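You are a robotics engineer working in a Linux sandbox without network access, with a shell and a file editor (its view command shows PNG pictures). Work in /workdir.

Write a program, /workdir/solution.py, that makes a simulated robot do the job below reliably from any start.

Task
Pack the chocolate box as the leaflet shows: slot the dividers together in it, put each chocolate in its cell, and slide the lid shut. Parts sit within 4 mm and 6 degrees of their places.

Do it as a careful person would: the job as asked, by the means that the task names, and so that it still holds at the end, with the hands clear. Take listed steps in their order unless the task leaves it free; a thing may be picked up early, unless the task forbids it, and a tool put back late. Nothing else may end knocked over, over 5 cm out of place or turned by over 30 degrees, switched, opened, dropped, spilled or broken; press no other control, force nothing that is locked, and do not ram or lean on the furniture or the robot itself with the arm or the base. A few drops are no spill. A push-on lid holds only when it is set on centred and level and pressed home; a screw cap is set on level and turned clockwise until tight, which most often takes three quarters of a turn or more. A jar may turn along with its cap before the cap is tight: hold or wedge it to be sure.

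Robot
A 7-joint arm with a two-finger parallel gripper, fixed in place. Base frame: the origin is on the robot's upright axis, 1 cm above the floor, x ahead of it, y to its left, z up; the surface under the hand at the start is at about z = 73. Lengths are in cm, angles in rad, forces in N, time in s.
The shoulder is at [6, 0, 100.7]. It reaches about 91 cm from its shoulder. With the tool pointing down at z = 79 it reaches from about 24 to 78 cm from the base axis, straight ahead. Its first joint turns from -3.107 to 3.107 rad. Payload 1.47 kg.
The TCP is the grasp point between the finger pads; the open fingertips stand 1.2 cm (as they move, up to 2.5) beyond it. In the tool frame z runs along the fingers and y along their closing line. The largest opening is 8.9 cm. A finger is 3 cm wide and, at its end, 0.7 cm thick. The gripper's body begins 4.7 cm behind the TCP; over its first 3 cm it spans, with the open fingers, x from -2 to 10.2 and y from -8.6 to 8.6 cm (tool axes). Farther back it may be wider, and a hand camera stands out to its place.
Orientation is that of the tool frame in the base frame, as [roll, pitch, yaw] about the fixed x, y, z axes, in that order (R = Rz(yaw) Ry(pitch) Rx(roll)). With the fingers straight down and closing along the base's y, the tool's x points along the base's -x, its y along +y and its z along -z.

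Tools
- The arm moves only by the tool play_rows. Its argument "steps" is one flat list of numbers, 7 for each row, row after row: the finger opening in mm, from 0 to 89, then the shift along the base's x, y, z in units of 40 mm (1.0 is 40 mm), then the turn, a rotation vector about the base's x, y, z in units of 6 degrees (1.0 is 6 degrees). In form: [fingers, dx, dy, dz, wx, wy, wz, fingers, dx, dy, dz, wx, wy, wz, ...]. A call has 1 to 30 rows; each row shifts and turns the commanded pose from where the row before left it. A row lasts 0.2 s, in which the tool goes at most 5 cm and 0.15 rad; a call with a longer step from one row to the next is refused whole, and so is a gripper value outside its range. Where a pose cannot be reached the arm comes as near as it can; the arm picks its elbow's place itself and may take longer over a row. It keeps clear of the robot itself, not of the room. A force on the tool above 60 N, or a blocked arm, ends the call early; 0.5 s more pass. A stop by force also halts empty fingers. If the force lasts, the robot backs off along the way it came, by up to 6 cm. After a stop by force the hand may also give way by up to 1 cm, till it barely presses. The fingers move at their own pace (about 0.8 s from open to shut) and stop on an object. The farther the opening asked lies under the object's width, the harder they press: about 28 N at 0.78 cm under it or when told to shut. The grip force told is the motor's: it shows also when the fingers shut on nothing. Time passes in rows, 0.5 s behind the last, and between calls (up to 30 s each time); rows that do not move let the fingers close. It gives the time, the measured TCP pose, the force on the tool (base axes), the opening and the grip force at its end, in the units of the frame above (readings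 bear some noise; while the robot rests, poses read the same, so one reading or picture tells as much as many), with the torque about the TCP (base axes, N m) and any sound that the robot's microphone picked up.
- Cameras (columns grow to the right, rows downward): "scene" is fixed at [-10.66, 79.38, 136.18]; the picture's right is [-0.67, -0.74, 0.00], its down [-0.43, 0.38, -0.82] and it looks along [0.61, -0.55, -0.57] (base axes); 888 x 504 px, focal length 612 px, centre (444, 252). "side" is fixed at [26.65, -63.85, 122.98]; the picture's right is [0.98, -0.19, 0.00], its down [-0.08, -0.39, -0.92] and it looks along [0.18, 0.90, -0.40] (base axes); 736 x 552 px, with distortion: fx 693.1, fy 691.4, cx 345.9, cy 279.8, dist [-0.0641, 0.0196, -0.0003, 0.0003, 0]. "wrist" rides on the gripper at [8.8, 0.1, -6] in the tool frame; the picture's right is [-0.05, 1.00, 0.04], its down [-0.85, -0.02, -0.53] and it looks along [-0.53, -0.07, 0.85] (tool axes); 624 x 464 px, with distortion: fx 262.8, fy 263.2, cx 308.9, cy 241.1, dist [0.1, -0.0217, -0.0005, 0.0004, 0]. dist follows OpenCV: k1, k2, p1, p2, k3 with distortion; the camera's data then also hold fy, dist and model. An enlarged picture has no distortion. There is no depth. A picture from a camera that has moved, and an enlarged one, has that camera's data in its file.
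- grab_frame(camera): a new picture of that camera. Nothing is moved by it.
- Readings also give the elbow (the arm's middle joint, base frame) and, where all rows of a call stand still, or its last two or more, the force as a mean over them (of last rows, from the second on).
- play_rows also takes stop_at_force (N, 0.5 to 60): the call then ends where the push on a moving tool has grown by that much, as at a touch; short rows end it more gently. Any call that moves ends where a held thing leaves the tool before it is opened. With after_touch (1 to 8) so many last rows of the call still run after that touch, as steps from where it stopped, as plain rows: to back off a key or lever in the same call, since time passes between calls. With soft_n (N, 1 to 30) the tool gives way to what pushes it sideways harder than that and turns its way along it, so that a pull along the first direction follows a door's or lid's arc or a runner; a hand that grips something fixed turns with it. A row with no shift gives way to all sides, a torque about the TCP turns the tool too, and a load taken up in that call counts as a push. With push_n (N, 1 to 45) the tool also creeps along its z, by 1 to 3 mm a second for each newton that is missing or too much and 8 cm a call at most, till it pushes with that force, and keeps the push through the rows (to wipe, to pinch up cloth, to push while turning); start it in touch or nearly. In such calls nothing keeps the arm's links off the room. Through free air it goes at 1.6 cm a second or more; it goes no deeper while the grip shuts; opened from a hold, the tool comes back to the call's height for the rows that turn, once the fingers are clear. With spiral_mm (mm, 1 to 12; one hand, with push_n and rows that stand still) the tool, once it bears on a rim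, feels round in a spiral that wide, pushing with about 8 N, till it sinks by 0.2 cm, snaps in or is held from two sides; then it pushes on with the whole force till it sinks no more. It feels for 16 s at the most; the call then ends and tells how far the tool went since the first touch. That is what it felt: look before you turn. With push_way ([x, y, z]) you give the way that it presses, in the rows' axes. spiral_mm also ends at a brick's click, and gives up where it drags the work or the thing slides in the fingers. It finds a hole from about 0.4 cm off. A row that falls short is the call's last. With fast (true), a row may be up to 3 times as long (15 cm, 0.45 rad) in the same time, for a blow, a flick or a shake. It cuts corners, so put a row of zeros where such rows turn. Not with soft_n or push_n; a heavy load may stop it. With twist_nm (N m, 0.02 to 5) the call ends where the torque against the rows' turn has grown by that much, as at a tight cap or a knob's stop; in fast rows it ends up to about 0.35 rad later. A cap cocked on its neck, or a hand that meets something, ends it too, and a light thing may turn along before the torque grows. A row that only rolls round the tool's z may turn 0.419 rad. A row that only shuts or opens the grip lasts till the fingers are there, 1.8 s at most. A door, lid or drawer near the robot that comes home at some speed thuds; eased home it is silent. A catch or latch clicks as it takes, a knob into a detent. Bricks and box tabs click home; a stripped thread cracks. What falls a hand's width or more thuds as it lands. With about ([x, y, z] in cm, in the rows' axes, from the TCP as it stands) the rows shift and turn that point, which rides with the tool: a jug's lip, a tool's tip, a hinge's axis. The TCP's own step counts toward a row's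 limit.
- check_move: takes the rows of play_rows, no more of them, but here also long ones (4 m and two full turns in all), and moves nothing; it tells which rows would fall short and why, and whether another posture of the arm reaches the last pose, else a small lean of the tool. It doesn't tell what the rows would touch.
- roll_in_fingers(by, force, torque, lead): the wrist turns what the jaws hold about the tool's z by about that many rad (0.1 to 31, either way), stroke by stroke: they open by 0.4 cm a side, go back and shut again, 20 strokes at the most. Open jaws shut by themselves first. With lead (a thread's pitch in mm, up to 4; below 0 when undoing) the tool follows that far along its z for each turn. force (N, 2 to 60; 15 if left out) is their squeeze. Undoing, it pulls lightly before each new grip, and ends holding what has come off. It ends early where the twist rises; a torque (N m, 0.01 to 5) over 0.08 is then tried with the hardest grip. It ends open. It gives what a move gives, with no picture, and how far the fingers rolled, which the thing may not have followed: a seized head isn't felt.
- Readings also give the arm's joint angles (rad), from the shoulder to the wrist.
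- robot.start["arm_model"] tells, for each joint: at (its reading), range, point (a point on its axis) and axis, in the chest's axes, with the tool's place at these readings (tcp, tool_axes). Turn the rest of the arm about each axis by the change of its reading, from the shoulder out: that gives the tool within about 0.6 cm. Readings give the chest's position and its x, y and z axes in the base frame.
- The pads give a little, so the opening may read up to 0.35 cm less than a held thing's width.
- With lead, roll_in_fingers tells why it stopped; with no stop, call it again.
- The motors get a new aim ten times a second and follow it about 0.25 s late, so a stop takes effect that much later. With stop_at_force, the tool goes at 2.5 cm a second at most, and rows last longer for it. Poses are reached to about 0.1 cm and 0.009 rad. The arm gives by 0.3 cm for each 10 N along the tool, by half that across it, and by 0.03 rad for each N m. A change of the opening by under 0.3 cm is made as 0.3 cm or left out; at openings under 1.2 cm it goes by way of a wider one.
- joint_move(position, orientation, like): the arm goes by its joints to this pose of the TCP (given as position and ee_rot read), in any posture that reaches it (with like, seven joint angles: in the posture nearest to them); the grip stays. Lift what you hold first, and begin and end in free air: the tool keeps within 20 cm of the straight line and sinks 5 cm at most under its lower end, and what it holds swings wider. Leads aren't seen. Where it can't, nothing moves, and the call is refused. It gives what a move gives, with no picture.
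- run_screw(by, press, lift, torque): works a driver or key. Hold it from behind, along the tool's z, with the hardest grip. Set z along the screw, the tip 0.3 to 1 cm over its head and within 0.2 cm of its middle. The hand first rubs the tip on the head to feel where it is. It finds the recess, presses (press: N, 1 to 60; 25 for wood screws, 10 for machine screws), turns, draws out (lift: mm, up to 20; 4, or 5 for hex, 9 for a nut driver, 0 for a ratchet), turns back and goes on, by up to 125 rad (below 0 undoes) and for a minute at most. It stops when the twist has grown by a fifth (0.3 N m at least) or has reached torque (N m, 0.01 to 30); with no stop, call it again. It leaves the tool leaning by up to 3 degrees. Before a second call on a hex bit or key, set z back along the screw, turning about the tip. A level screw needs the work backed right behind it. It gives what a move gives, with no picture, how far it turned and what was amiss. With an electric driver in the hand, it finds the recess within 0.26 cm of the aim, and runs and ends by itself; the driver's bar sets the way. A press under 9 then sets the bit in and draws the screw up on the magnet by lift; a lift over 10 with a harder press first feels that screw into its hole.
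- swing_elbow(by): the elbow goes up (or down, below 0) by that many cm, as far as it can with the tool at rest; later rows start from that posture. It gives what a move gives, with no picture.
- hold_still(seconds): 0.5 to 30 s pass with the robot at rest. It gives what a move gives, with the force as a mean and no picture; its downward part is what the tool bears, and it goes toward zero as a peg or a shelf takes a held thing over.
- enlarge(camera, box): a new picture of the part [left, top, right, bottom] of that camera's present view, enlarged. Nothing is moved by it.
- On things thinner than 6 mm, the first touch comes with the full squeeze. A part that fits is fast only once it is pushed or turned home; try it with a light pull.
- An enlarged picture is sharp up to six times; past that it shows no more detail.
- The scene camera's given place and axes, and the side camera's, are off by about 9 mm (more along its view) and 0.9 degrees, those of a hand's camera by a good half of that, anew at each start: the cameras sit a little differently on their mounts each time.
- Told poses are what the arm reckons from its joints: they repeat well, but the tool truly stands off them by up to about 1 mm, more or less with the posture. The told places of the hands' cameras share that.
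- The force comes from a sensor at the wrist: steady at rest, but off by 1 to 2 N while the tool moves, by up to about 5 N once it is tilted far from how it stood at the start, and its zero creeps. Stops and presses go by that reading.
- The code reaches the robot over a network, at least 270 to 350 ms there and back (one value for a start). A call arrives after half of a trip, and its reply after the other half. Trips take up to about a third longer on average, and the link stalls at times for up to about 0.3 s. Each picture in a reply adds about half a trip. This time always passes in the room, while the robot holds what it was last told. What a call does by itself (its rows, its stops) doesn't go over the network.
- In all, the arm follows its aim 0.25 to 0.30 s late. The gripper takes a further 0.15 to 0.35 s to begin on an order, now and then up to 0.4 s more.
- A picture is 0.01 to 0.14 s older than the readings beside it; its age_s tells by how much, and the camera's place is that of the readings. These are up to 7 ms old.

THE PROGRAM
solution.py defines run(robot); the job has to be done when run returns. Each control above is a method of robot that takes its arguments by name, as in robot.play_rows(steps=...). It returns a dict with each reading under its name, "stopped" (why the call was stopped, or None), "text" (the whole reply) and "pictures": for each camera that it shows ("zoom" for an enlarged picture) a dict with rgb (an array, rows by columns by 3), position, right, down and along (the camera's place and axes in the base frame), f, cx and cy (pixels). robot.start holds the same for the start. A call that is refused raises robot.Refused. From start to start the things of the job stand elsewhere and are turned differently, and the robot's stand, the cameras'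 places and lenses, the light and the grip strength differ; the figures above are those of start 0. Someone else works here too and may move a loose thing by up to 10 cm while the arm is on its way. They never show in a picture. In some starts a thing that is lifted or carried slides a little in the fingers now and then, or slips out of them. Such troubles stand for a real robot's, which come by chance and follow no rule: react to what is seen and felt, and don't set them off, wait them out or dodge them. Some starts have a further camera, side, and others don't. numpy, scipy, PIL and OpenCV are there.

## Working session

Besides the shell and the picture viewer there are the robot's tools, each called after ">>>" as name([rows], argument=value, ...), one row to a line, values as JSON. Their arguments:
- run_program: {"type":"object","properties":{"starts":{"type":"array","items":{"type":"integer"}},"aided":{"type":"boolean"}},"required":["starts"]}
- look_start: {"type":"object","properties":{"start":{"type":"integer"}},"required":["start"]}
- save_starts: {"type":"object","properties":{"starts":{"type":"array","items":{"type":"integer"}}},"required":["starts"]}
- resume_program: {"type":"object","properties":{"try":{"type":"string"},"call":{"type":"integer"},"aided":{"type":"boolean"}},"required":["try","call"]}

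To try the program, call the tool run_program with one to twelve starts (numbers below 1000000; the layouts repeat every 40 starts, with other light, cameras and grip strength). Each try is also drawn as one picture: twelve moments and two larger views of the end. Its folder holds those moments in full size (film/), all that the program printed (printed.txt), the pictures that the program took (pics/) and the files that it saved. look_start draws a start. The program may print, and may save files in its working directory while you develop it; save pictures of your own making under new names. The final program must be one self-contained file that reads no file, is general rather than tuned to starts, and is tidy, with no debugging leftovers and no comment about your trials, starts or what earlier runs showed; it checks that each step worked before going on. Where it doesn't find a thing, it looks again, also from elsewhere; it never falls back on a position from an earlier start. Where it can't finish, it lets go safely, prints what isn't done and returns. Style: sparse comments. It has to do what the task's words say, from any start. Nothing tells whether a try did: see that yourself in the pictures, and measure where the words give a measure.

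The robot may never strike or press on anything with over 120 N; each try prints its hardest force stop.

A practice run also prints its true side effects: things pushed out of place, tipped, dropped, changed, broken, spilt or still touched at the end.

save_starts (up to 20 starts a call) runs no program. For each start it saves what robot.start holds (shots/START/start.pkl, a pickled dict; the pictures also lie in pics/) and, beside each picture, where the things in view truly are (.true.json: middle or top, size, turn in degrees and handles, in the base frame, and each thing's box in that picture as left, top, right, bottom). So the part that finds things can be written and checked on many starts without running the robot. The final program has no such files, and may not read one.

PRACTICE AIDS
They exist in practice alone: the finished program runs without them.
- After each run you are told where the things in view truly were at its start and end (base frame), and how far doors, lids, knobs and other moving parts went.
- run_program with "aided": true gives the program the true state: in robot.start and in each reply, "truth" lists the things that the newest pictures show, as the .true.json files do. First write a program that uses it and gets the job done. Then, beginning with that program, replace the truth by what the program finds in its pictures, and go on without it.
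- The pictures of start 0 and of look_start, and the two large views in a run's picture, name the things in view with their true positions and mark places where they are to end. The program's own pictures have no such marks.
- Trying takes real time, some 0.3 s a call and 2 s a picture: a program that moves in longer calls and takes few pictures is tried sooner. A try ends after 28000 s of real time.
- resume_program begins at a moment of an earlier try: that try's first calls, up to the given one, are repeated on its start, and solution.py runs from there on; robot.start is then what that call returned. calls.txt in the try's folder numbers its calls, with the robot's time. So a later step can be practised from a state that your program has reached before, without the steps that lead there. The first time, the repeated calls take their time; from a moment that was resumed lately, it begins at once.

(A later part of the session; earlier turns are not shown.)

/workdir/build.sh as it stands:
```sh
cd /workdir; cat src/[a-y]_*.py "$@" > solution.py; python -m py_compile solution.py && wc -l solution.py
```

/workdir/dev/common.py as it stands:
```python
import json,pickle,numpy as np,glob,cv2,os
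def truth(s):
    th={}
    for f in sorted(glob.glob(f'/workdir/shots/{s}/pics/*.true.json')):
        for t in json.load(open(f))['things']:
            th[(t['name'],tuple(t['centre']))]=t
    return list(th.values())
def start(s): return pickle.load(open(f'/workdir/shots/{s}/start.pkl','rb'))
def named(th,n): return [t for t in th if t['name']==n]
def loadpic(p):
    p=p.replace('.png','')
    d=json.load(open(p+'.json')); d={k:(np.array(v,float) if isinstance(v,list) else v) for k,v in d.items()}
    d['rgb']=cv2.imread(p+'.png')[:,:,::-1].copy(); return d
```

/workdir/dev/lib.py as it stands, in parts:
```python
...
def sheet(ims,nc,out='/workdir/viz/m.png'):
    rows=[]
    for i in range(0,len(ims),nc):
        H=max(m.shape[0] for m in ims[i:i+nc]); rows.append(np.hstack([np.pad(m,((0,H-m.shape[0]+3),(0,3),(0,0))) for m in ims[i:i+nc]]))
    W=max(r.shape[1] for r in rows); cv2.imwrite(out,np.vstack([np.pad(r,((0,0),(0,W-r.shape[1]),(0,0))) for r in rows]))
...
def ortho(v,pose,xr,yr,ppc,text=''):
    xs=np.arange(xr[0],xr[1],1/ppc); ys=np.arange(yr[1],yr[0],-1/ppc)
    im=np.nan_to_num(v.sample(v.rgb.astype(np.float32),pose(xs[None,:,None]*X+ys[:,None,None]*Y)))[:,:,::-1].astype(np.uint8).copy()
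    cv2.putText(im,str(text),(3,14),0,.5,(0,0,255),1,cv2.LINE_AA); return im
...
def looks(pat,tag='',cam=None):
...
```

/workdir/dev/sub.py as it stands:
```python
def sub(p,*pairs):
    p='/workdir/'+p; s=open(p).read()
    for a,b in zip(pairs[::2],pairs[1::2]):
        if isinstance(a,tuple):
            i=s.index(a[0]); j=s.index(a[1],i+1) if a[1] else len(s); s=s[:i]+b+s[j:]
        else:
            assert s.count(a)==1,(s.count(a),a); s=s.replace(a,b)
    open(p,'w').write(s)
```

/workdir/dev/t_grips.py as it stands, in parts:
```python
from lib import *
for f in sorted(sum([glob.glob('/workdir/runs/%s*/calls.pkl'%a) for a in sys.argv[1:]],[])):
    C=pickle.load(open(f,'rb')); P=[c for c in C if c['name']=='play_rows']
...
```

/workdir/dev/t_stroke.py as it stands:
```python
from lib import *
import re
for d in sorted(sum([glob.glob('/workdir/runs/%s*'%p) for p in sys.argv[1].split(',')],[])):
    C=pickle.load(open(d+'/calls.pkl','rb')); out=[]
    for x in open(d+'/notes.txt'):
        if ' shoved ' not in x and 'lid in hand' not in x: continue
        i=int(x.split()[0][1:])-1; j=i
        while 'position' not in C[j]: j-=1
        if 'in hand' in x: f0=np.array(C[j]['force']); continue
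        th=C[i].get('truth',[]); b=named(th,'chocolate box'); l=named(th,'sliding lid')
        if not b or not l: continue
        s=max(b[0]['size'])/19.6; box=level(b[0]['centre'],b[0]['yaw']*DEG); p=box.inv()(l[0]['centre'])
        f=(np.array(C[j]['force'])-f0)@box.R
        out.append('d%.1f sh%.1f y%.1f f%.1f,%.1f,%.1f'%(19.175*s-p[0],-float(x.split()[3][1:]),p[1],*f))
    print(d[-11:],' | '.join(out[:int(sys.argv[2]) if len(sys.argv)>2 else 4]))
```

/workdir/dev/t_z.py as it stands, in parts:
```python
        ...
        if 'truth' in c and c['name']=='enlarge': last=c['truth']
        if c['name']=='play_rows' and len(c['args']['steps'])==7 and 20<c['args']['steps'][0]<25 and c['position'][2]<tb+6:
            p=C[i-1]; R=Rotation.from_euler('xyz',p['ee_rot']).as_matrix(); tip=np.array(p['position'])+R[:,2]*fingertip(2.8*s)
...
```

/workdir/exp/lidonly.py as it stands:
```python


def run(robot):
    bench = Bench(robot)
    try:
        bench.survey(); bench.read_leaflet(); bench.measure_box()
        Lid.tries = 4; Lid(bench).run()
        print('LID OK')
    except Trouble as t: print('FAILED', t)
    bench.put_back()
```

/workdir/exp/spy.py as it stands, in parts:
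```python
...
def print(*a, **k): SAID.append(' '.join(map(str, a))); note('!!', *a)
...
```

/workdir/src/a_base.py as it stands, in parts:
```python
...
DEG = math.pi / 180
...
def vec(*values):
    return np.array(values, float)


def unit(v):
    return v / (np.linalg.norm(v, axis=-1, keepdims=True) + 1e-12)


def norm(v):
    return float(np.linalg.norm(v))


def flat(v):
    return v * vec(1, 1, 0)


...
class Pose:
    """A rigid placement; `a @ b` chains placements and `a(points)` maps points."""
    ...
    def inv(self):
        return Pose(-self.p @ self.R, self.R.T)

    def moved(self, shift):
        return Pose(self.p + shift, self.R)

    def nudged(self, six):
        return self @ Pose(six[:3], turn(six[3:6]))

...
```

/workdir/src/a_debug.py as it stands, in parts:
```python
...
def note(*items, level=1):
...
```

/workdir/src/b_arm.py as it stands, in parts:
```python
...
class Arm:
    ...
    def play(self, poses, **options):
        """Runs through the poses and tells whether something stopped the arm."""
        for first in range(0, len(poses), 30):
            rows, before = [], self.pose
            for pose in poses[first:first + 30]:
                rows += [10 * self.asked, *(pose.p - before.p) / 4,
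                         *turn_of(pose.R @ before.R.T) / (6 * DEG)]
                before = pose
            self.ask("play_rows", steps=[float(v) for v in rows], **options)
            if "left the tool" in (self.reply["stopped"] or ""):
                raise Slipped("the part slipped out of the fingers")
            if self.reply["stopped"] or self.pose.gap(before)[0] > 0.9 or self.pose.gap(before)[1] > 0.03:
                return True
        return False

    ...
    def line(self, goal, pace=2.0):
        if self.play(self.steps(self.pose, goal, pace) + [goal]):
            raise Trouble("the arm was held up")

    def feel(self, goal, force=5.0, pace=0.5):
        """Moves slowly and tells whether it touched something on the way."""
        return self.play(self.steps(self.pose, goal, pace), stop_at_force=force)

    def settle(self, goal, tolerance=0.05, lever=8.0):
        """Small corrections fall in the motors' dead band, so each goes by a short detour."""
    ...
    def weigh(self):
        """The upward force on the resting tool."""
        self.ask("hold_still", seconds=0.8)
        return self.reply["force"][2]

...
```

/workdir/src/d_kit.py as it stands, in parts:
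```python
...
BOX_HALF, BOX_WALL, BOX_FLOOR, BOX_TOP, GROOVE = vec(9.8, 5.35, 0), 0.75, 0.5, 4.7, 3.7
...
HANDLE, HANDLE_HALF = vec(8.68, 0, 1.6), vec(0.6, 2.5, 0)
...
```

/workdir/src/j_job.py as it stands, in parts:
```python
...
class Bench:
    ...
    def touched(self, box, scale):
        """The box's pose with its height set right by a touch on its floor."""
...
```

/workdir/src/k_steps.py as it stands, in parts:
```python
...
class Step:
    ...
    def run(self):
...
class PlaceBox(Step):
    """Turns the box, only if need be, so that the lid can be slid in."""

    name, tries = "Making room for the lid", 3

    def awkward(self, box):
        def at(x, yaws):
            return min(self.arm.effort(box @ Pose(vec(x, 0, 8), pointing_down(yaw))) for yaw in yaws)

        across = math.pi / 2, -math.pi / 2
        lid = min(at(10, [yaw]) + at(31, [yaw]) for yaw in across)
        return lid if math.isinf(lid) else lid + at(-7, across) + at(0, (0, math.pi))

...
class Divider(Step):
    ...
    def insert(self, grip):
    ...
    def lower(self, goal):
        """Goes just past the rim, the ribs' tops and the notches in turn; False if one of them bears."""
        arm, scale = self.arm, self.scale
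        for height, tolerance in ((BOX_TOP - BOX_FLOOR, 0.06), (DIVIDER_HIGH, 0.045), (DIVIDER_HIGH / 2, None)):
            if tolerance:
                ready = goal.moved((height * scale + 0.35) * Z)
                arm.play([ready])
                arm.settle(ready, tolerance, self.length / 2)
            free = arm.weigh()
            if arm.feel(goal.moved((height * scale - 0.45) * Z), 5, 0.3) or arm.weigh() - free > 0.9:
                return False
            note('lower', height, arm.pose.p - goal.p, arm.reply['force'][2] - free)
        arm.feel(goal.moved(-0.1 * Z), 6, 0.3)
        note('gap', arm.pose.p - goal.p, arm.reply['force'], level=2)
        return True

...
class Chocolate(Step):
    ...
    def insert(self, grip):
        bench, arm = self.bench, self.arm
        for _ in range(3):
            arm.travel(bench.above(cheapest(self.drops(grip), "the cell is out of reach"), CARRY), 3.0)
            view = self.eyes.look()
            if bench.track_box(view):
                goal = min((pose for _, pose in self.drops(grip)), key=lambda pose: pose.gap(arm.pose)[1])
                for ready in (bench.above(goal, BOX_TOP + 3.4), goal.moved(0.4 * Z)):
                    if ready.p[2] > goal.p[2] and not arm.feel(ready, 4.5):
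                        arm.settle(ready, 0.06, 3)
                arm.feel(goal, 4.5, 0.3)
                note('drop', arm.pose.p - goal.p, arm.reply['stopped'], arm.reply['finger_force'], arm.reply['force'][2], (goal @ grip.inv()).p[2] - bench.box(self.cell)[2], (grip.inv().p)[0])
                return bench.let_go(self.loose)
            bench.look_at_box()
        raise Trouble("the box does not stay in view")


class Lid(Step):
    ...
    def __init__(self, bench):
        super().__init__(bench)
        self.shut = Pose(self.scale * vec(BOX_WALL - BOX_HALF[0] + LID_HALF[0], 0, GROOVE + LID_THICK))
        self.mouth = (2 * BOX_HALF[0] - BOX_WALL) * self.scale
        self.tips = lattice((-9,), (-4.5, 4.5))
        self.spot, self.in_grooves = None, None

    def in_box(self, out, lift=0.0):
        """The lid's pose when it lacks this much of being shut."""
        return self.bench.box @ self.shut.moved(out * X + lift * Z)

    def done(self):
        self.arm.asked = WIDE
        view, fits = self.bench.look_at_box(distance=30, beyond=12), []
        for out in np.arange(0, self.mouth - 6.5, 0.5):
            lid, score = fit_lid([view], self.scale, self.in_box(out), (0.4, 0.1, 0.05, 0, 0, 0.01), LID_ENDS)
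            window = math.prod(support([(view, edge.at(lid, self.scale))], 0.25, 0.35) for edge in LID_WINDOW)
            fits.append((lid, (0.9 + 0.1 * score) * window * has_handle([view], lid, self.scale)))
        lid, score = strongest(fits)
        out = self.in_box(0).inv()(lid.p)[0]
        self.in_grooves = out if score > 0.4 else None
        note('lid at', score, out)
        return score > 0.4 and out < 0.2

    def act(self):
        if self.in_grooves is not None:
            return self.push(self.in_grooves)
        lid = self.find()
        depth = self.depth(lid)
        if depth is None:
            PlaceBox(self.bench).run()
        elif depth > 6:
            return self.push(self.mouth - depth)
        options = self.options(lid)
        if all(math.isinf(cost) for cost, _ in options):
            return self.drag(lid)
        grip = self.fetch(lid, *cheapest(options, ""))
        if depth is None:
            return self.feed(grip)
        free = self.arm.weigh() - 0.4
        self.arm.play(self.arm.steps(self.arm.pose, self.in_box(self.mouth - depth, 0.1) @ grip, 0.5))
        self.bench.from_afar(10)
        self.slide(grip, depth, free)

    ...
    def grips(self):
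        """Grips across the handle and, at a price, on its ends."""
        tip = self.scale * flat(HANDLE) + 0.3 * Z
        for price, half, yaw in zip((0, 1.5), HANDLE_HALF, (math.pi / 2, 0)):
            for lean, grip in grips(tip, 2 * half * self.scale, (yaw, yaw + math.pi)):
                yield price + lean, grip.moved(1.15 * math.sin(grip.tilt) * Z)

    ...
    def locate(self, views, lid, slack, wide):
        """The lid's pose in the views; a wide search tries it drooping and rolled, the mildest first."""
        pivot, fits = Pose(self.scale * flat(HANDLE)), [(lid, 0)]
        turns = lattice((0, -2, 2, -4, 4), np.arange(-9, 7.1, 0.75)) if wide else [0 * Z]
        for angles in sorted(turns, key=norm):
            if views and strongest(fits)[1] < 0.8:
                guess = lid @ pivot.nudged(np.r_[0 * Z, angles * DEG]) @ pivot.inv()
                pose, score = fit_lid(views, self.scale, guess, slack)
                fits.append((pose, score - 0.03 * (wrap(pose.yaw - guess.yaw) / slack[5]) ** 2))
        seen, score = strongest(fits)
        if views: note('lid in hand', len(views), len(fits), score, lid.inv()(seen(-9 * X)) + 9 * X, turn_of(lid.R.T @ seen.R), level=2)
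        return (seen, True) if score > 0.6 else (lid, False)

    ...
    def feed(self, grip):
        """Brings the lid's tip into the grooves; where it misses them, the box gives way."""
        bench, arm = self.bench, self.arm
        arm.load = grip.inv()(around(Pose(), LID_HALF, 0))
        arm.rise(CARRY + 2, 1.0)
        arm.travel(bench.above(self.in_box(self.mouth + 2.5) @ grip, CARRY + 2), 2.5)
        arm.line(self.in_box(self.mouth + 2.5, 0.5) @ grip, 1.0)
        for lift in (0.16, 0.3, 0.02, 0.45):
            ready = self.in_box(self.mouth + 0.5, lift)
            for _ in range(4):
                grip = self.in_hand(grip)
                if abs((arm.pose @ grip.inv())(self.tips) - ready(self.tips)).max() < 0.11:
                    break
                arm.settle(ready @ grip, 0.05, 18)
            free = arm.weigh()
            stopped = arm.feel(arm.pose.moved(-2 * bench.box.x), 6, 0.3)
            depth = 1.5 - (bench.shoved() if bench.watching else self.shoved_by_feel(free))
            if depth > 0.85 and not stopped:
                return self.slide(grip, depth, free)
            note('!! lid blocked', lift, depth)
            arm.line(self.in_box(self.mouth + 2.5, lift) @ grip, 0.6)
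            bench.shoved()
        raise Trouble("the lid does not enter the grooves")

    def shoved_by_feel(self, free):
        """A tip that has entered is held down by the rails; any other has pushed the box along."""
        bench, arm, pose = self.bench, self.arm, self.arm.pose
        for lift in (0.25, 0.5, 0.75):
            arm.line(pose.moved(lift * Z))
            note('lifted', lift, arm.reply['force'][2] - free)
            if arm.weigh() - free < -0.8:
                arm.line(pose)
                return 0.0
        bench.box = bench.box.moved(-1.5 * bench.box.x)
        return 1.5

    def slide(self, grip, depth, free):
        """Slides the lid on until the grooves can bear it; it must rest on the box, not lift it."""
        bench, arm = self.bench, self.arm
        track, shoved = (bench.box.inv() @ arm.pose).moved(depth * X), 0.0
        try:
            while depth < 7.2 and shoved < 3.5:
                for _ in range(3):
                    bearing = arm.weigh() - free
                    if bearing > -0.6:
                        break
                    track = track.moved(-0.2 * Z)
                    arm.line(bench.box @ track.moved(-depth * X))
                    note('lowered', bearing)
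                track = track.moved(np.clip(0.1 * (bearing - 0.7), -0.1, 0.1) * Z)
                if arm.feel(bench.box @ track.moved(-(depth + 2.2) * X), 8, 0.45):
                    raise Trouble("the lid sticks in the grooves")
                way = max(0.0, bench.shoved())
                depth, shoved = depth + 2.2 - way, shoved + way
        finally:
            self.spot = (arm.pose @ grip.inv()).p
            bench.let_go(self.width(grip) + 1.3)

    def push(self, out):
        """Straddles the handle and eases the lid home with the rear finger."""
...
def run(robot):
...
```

```bash
cd /workdir && python - <<'E'
import sys; sys.path.insert(0,'dev')
from sub import sub
sub('src/k_steps.py',
"for lift in (0.16, 0.3, 0.02, 0.45):","for lift in (0.07, -0.04, 0.18):",
"""            free = arm.weigh()
            stopped = arm.feel(arm.pose.moved(-2 * bench.box.x), 6, 0.3)
""","""            grip = self.touched(grip)
            arm.settle(ready @ grip, 0.05, 18)
            free = arm.weigh()
            stopped = arm.feel(arm.pose.moved(-2 * bench.box.x), 6, 0.3)
""",
"if depth > 0.85 and not stopped:","if not stopped and (depth > 0.85 or depth > 0.4 and arm.weigh() - free < -0.4):",
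"""    def shoved_by_feel(self""",'''    def touched(self, grip):
        """The grip with the tip's height set right by a touch on top of the rails."""
        arm, top, error = self.arm, (BOX_TOP - GROOVE) * self.scale, 0.0
        outside, inside = (self.in_box(self.mouth + out, top + 0.6) @ grip for out in (0.5, -1.3))
        arm.line(outside, 1.0)
        arm.line(inside, 1.0)
        free = arm.weigh()
        for drop in np.arange(0.3, 1.4, 0.2):
            arm.line(inside.moved(-drop * Z))
            bearing = arm.weigh() - free
            note('tip', ((arm.pose @ grip.inv())(-8 * X) - self.in_box(0, top).p)[2], bearing)
            if bearing > 0.6:
                error = ((arm.pose @ grip.inv())(-8 * X) - self.in_box(0, top).p)[2] + 0.05 * bearing
                break
        arm.line(inside, 1.0)
        arm.line(outside, 1.0)
        note('tip error', error)
        return self.handle.nudged(vec(0, 0, 0, 0, error / 16.3, 0)) @ self.handle.inv() @ grip

    def shoved_by_feel(self''',
"""        self.tips = lattice""","""        self.handle = Pose(self.scale * flat(HANDLE))
        self.tips = lattice""",
"""        pivot, fits = Pose(self.scale * flat(HANDLE)), [(lid, 0)]
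""","""        fits = [(lid, 0)]
""","guess = lid @ pivot.nudged(np.r_[0 * Z, angles * DEG]) @ pivot.inv()","guess = lid @ self.handle.nudged(np.r_[0 * Z, angles * DEG]) @ self.handle.inv()",
"tip = self.scale * flat(HANDLE) + 0.3 * Z","tip = self.handle.p + 0.3 * Z",
"while depth < 7.2 and shoved < 3.5:","while depth + 1.2 * shoved < 7 and shoved < 3.5:",
"if bearing > -0.6:","if bearing > -0.45:",
"np.clip(0.1 * (bearing - 0.7), -0.1, 0.1)","np.clip(0.06 * (bearing - 0.4), -0.05, 0.1)",
"self.mouth - 6.5, 0.5)","self.mouth - 5, 0.5)","elif depth > 6:","elif depth > 4:",
'''    """Turns the box, only if need be, so that the lid can be slid in."""

    name, tries = "Making room for the lid", 3
''','''    """Moves the box, only if need be: so that the lid can be slid in, or back to where it stood."""

    name, tries = "Making room for the lid", 3

    def __init__(self, bench, home=None):
        super().__init__(bench)
        self.home = home
''',
"""        return lid if math.isinf(lid) else lid + at(-7, across) + at(0, (0, math.pi))""",
"""        astray = 0 if self.home is None else norm(box.p - self.home)
        return lid if math.isinf(lid) else lid + at(-7, across) + at(0, (0, math.pi)) + max(0, astray - 1)""",
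"PlaceBox(self.bench).run()","PlaceBox(self.bench, self.home).run()",
"self.spot, self.in_grooves = None, None","self.spot, self.in_grooves, self.home = None, None, None",
"""            return self.push(self.in_grooves)
""","""            return self.push(self.in_grooves)
        if self.home is None:
            self.home = self.bench.box.p
""")
E
sed -i 's/Lid.tries = 4/Lid.tries = 6/' exp/lidonly.py; bash build.sh exp/lidonly.py exp/spy.py
```

```text
1918 solution.py
```

>>> run_program(starts=[15,20,24,33], aided=true)

```text
start 15: the program ran to its end; ended at 375 s after 213 calls; force stops 0; side effects: none; picture: runs/031_start15/film.png
truly, at the start (base frame, cm): chocolate box middle [33.6, 43.7, 77.1], turned 29.0 degrees; long divider middle [7.1, 65.1, 76.8], turned 49.0 degrees; short divider middle [11.6, 61.6, 76.8], turned -140.0 degrees; short divider middle [14.0, 58.7, 76.8], turned -140.0 degrees; short divider middle [16.4, 55.9, 76.8], turned 40.0 degrees; dark chocolate truffle middle [46.7, 17.0, 76.7], turned -19.0 degrees; gold foil praline middle [46.7, 7.1, 76.8], turned 120.0 degrees; white chocolate praline middle [42.0, 14.8, 76.4], turned -155.0 degrees; red foil praline middle [50.0, 4.4, 76.5], turned -175.0 degrees; white chocolate praline middle [39.9, 20.3, 76.4], turned 165.0 degrees; red foil praline middle [54.4, 4.7, 76.5], turned -16.0 degrees; dark chocolate truffle middle [45.9, 21.4, 76.7], turned 79.0 degrees; gold foil praline middle [51.6, 14.2, 76.8], turned 133.0 degrees; sliding lid middle [50.5, 33.5, 77.0], turned -12.0 degrees; chocolate platter middle [47.3, 12.5, 75.1], turned -56.0 degrees
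truly, at the end (base frame, cm): chocolate box middle [44.8, 35.6, 77.1], turned 149.0 degrees; long divider middle [9.7, 63.5, 76.8], turned 52.0 degrees; short divider middle [14.4, 60.2, 76.8], turned -137.0 degrees; short divider middle [17.1, 57.4, 76.8], turned -137.0 degrees; short divider middle [19.5, 54.8, 76.8], turned 43.0 degrees; dark chocolate truffle middle [46.7, 17.0, 76.7], turned -19.0 degrees; gold foil praline middle [46.7, 7.1, 76.8], turned 120.0 degrees; white chocolate praline middle [42.0, 14.8, 76.4], turned -155.0 degrees; red foil praline middle [50.0, 4.4, 76.5], turned -175.0 degrees; white chocolate praline middle [39.9, 20.3, 76.4], turned 165.0 degrees; red foil praline middle [54.4, 4.7, 76.5], turned -16.0 degrees; dark chocolate truffle middle [45.9, 21.4, 76.7], turned 79.0 degrees; gold foil praline middle [51.6, 14.2, 76.8], turned 133.0 degrees; sliding lid middle [44.5, 35.7, 79.4], turned 149.0 degrees; chocolate platter middle [47.3, 12.5, 75.1], turned -56.0 degrees; lid rest middle [61.1, 28.7, 75.4], turned -65.0 degrees
1 troubles; LID OK

start 20: the program ran to its end; ended at 274 s after 156 calls; force stops 0; side effects: none; picture: runs/031_start20/film.png
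truly, at the start (base frame, cm): chocolate box middle [42.2, 43.8, 76.8], turned -69.0 degrees; long divider middle [28.7, 71.3, 76.5], turned 10.0 degrees; short divider middle [29.0, 65.6, 76.5], turned -163.0 degrees; short divider middle [30.1, 62.0, 76.5], turned -163.0 degrees; short divider middle [31.2, 58.4, 76.5], turned 17.0 degrees; dark chocolate truffle middle [52.0, 28.0, 76.4], turned -108.0 degrees; gold foil praline middle [62.5, 28.7, 76.6], turned 167.0 degrees; white chocolate praline middle [57.1, 26.2, 76.2], turned 132.0 degrees; red foil praline middle [66.2, 13.2, 76.3], turned 33.0 degrees; white chocolate praline middle [60.9, 21.1, 76.2], turned -44.0 degrees; red foil praline middle [68.8, 20.5, 76.3], turned -136.0 degrees; dark chocolate truffle middle [56.9, 30.9, 76.4], turned 170.0 degrees; gold foil praline middle [64.0, 24.2, 76.6], turned 99.0 degrees; sliding lid middle [81.2, 36.4, 76.7], turned 0.0 degrees; chocolate platter middle [61.7, 23.7, 74.8], turned -44.0 degrees
truly, at the end (base frame, cm): chocolate box middle [39.7, 50.1, 76.8], turned -70.0 degrees; long divider middle [27.9, 72.2, 76.5], turned 12.0 degrees; short divider middle [28.5, 66.5, 76.5], turned -160.0 degrees; short divider middle [29.7, 63.0, 76.5], turned -160.0 degrees; short divider middle [31.0, 59.4, 76.5], turned 19.0 degrees; dark chocolate truffle middle [48.5, 24.2, 76.4], turned -101.0 degrees; gold foil praline middle [58.9, 26.1, 76.6], turned 174.0 degrees; white chocolate praline middle [53.8, 23.0, 76.2], turned 139.0 degrees; red foil praline middle [64.2, 11.1, 76.3], turned 39.0 degrees; white chocolate praline middle [58.1, 18.4, 76.2], turned -38.0 degrees; red foil praline middle [66.0, 18.7, 76.3], turned -129.0 degrees;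 dark chocolate truffle middle [53.0, 27.6, 76.4], turned 176.0 degrees; gold foil praline middle [60.8, 21.8, 76.6], turned 106.0 degrees; sliding lid middle [39.9, 49.7, 79.1], turned -70.0 degrees; divider block middle [29.1, 64.7, 75.2], turned -70.0 degrees; chocolate platter middle [58.6, 21.1, 74.8], turned -37.0 degrees
0 troubles; LID OK

start 24: the program ran to its end; ended at 181 s after 99 calls; force stops 0; side effects: none; picture: runs/031_start24/film.png
truly, at the start (base frame, cm): chocolate box middle [41.6, 51.9, 75.6], turned -107.0 degrees; long divider middle [22.6, 73.1, 75.3], turned 40.0 degrees; short divider middle [24.8, 69.8, 75.3], turned -147.0 degrees; short divider middle [26.3, 68.5, 75.3], turned -141.0 degrees; short divider middle [26.4, 65.6, 75.3], turned -140.0 degrees; dark chocolate truffle middle [43.4, 26.1, 75.2], turned -157.0 degrees; gold foil praline middle [54.1, 20.4, 75.4], turned -63.0 degrees; white chocolate praline middle [51.4, 23.7, 75.0], turned -63.0 degrees; red foil praline middle [60.0, 25.0, 75.1], turned -141.0 degrees; white chocolate praline middle [55.7, 26.9, 75.0], turned 51.0 degrees; red foil praline middle [58.6, 15.5, 75.1], turned -138.0 degrees; dark chocolate truffle middle [50.5, 29.4, 75.2], turned -56.0 degrees; gold foil praline middle [63.4, 20.8, 75.4], turned 40.0 degrees; sliding lid middle [62.9, 37.7, 75.6], turned -47.0 degrees; chocolate platter middle [54.9, 23.9, 73.7], turned -33.0 degrees
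truly, at the end (base frame, cm): chocolate box middle [42.6, 56.1, 75.6], turned -107.0 degrees; long divider middle [22.6, 73.1, 75.3], turned 40.0 degrees; short divider middle [24.8, 69.8, 75.3], turned -147.0 degrees; short divider middle [26.3, 68.5, 75.3], turned -141.0 degrees; short divider middle [26.4, 65.6, 75.3], turned -140.0 degrees; dark chocolate truffle middle [43.4, 26.1, 75.2], turned -157.0 degrees; gold foil praline middle [54.1, 20.4, 75.4], turned -63.0 degrees; white chocolate praline middle [51.4, 23.7, 75.0], turned -63.0 degrees; red foil praline middle [60.0, 25.0, 75.1], turned -141.0 degrees; white chocolate praline middle [55.7, 26.9, 75.0], turned 51.0 degrees; red foil praline middle [58.6, 15.5, 75.1], turned -138.0 degrees; dark chocolate truffle middle [50.5, 29.4, 75.2], turned -56.0 degrees; gold foil praline middle [63.4, 20.8, 75.4], turned 40.0 degrees; sliding lid middle [42.5, 55.7, 77.8], turned -107.0 degrees; divider block middle [25.2, 69.9, 74.1], turned -51.0 degrees; chocolate box leaflet middle [63.5, 71.6, 86.9], turned -35.0 degrees
0 troubles; LID OK

start 33: the program ran to its end; ended at 210 s after 116 calls; force stops 0; side effects: none; picture: runs/031_start33/film.png
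truly, at the start (base frame, cm): chocolate box middle [28.2, 53.8, 76.3], turned 9.0 degrees; long divider middle [3.3, 73.0, 76.0], turned 61.0 degrees; short divider middle [7.9, 66.7, 76.0], turned -122.0 degrees; short divider middle [10.6, 66.6, 76.0], turned -121.0 degrees; short divider middle [13.8, 64.7, 76.0], turned -121.0 degrees; dark chocolate truffle middle [42.9, 26.9, 75.9], turned 103.0 degrees; gold foil praline middle [49.8, 20.3, 76.0], turned -8.0 degrees; white chocolate praline middle [44.8, 22.3, 75.6], turned 87.0 degrees; red foil praline middle [53.8, 17.1, 75.7], turned 92.0 degrees; white chocolate praline middle [48.6, 28.7, 75.6], turned -26.0 degrees; red foil praline middle [58.2, 19.0, 75.7], turned 133.0 degrees; dark chocolate truffle middle [44.2, 33.1, 75.9], turned 74.0 degrees; gold foil praline middle [56.1, 24.4, 76.0], turned -102.0 degrees; sliding lid middle [55.1, 43.7, 76.2], turned -49.0 degrees; chocolate platter middle [50.7, 24.1, 74.3], turned -42.0 degrees
truly, at the end (base frame, cm): chocolate box middle [27.2, 54.1, 76.3], turned -20.0 degrees; long divider middle [3.3, 73.0, 76.0], turned 61.0 degrees; short divider middle [7.9, 66.7, 76.0], turned -122.0 degrees; short divider middle [10.6, 66.6, 76.0], turned -121.0 degrees; short divider middle [13.8, 64.7, 76.0], turned -121.0 degrees; dark chocolate truffle middle [42.9, 26.9, 75.9], turned 103.0 degrees; gold foil praline middle [49.8, 20.3, 76.0], turned -8.0 degrees; white chocolate praline middle [44.8, 22.3, 75.6], turned 87.0 degrees; red foil praline middle [53.8, 17.1, 75.7], turned 92.0 degrees; white chocolate praline middle [48.6, 28.7, 75.6], turned -26.0 degrees; red foil praline middle [58.2, 19.0, 75.7], turned 133.0 degrees; dark chocolate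 truffle middle [44.2, 33.1, 75.9], turned 74.0 degrees; gold foil praline middle [56.1, 24.4, 76.0], turned -102.0 degrees; sliding lid middle [27.5, 53.9, 78.7], turned -20.0 degrees; lid rest middle [59.2, 42.3, 74.6], turned -20.0 degrees; chocolate platter middle [50.7, 24.1, 74.3], turned -42.0 degrees
0 troubles; LID OK
```

```bash
cd /workdir/dev && python t_stroke.py 031 20; for d in ../runs/031*; do grep -h "tip\|lid at" $d/notes.txt | cut -d' ' -f2- | xargs; done
```

```text
031_start15 d0.7 sh0.8 y-0.4 f0.2,-0.6,-4.1 | d-2.5 sh-0.0 y0.1 f-0.4,-0.5,-3.4 | d0.9 sh0.7 y0.4 f-0.1,-0.2,-0.8 | d1.2 sh1.7 y0.3 f0.9,-0.6,2.9 | d1.7 sh2.9 y0.1 f0.9,-0.0,4.5 | d4.0 sh-1.2 y-0.1 f0.2,-0.6,2.5 | d4.5 sh0.5 y0.1 f-0.1,-0.3,2.2 | d4.5 sh2.0 y-0.0 f0.4,-0.2,1.1
031_start20 d0.8 sh0.8 y-0.3 f-0.1,0.0,-0.7 | d-2.3 sh-0.0 y0.1 f-0.2,-0.5,-0.5 | d1.5 sh0.1 y-0.1 f0.4,0.2,-0.1 | d3.3 sh0.4 y0.2 f0.2,-0.2,1.2 | d5.2 sh0.1 y0.2 f0.5,0.0,0.7 | d6.0 sh1.4 y-0.1 f0.3,0.2,0.1
031_start24 d0.9 sh0.3 y-0.0 f-0.1,-0.1,-0.6 | d3.1 sh0.1 y-0.1 f-0.4,-0.3,1.1 | d5.3 sh0.0 y0.2 f0.4,-0.3,0.7 | d6.1 sh1.4 y-0.2 f-0.1,-0.1,0.3
031_start33 d1.3 sh0.2 y-0.2 f-0.2,-0.3,-0.3 | d3.4 sh0.3 y-0.1 f-0.0,0.1,0.2 | d5.7 sh0.0 y-0.1 f-0.1,-0.3,0.5 | d7.9 sh0.1 y0.1 f0.0,-0.4,0.0
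lid at 0.000 0.07 tip 0.37 -0.10 tip 0.31 2.70 tip error 0.44 tip 0.31 0.10 tip 0.15 0.10 tip 0.12 2.10 tip error 0.22 lid at 0.000 0.07 lid at 0.000 0.10 lid at 1.00 6.55 lid at 0.96 -0.03
lid at 0.000 0.06 tip 0.42 0.10 tip -0.007 -0.10 tip -0.003 0.40 tip -0.21 1.10 tip error -0.15 tip 0.30 0.10 tip 0.19 -0.40 tip -0.07 1.70 tip error 0.011 lid at 1.00 12.39 lid at 1.00 2.33 lid at 1.00 0.04
tip 0.38 -0.40 tip 0.11 -0.30 tip -0.03 2.00 tip error 0.07 lid at 1.00 11.46 lid at 0.99 0.96 lid at 1.00 0.03
tip 0.42 0.000 tip 0.13 1.80 tip error 0.22 lid at 1.00 10.70 lid at 0.96 -0.04
```

```bash
cd /workdir && sed -i 's/for lift in (0.07, -0.04, 0.18)/for lift in (0.0, -0.1, 0.12)/' src/k_steps.py && cd dev && cat > t_slips.py <<'E'
from lib import *
for f in sorted(glob.glob('/workdir/runs/%s*/calls.pkl'%(sys.argv[1] if len(sys.argv)>1 else ''))):
    C=pickle.load(open(f,'rb'))
    for i,c in enumerate(C):
        if 'left the tool' in (c.get('stopped') or ''):
            j=i
            while j>0 and not (C[j]['name']=='play_rows' and len(C[j]['args']['steps'])==7 and C[j]['finger_force']>1 and C[j-1].get('finger_force',9)<1): j-=1
            print(f.split('/')[-2],i+1,'grip',j+1,C[j].get('position'),C[j].get('opening'),'dt %.1f'%(c['time']-C[j]['time']),'moved',np.subtract(c['position'],C[j]['position']).round(1))
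E
python t_slips.py; python - <<'E'
from lib import *
ims=[]
for l in looks('028_start21,028_start29,028_start30','Divider.in_hand'):
    if l.cam=='wrist': continue
    a=abs(l.tool.x@unit(l.tool.p-l.view.pose.p))
    if a>.75 and len(ims)<2:
        im=ortho(l.view,Pose(l.tool.p,np.c_[l.tool.y,-l.tool.z,l.tool.x]),(-10,10),(-4,12),28,'%.2f'%a)
        for k in range(0,21,2): im[:,min(k*28,559)]=(0,0,255)
        for k in range(0,16,2): im[k*28]=(0,0,255)
        ims.append(im)
sheet(ims,2)
E
```

```text
015_start22 161 grip 161 [52.4, 11.78, 78.44] 3.2 dt 0.0 moved [0. 0. 0.]
015_start39 52 grip 52 [51.24, 22.27, 77.48] 2.48 dt 0.0 moved [0. 0. 0.]
016_start1 7 grip 7 [49.01, 48.64, 79.23] 0.77 dt 0.0 moved [0. 0. 0.]
016_start1 708 grip 707 [53.72, 17.72, 77.72] 2.64 dt 0.9 moved [-0.   0.   0.4]
016_start22 31 grip 28 [32.99, 18.99, 78.39] 2.77 dt 5.7 moved [ 0.  -0.  -0.1]
016_start22 47 grip 46 [41.61, 12.8, 78.46] 2.54 dt 0.9 moved [-0.  -0.   0.5]
016_start22 56 grip 55 [36.7, 15.79, 77.83] 2.42 dt 0.9 moved [0.  0.  0.4]
016_start22 62 grip 61 [47.16, 6.79, 78.51] 2.54 dt 0.8 moved [-0.   0.   0.3]
016_start22 118 grip 106 [49.07, 17.01, 78.47] 2.65 dt 24.0 moved [ 3.3 -5.3  0. ]
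016_start22 150 grip 149 [43.68, 19.11, 78.36] 2.65 dt 1.3 moved [ 0.  -0.   0.3]
016_start22 165 grip 164 [36.67, 23.64, 78.5] 2.38 dt 0.9 moved [ 0.  -0.   0.5]
016_start39 41 grip 40 [43.54, 29.53, 77.34] 2.48 dt 0.9 moved [ 0.  -0.   0.4]
016_start39 79 grip 78 [47.26, 26.17, 77.43] 2.51 dt 1.4 moved [0.  0.1 0. ]
016_start39 103 grip 102 [52.09, 18.47, 77.52] 2.51 dt 1.1 moved [ 0.  -0.   0.5]
016_start39 286 grip 285 [58.81, 22.55, 76.93] 2.45 dt 0.9 moved [-0.  -0.   0.4]
016_start39 316 grip 315 [56.13, 26.71, 77.47] 2.48 dt 0.9 moved [0.  0.  0.5]
017_start22 240 grip 237 [47.15, 6.65, 78.44] 2.69 dt 6.5 moved [0.1 0.1 0. ]
017_start22 340 grip 339 [52.44, 11.84, 78.46] 2.22 dt 0.9 moved [-0.  -0.   0.4]
017_start45 25 grip 24 [47.94, 9.43, 78.41] 2.56 dt 1.5 moved [0. 0. 0.]
018_start0 94 grip 92 [25.76, 45.3, 77.79] 0.32 dt 4.6 moved [ 15.9 -10.1   5.6]
025_start12 30 grip 28 [3.59, 70.52, 78.35] 0.28 dt 4.2 moved [ 8.9 -8.6  5.9]
025_start18 110 grip 109 [13.82, 48.19, 77.81] 0.29 dt 2.5 moved [0.  0.  5.9]
026_start8 509 grip 508 [49.56, 23.74, 78.7] 2.47 dt 2.1 moved [ 0.  -0.   3.1]
027_start1 1268 grip 1267 [61.06, 4.64, 78.14] 2.35 dt 1.1 moved [-0.  -0.1  0.8]
027_start4 329 grip 323 [53.88, 16.41, 77.95] 2.55 dt 9.5 moved [-0.   0.2  0.2]
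027_start5 609 grip 608 [40.04, 15.56, 79.07] 2.43 dt 1.1 moved [-0.2  0.   1.1]
027_start5 1049 grip 1043 [45.75, 21.98, 78.75] 2.49 dt 9.1 moved [-0.  -0.1  0.1]
028_start24 131 grip 130 [22.77, 68.49, 77.87] 0.27 dt 2.0 moved [0. 0. 5.]
```

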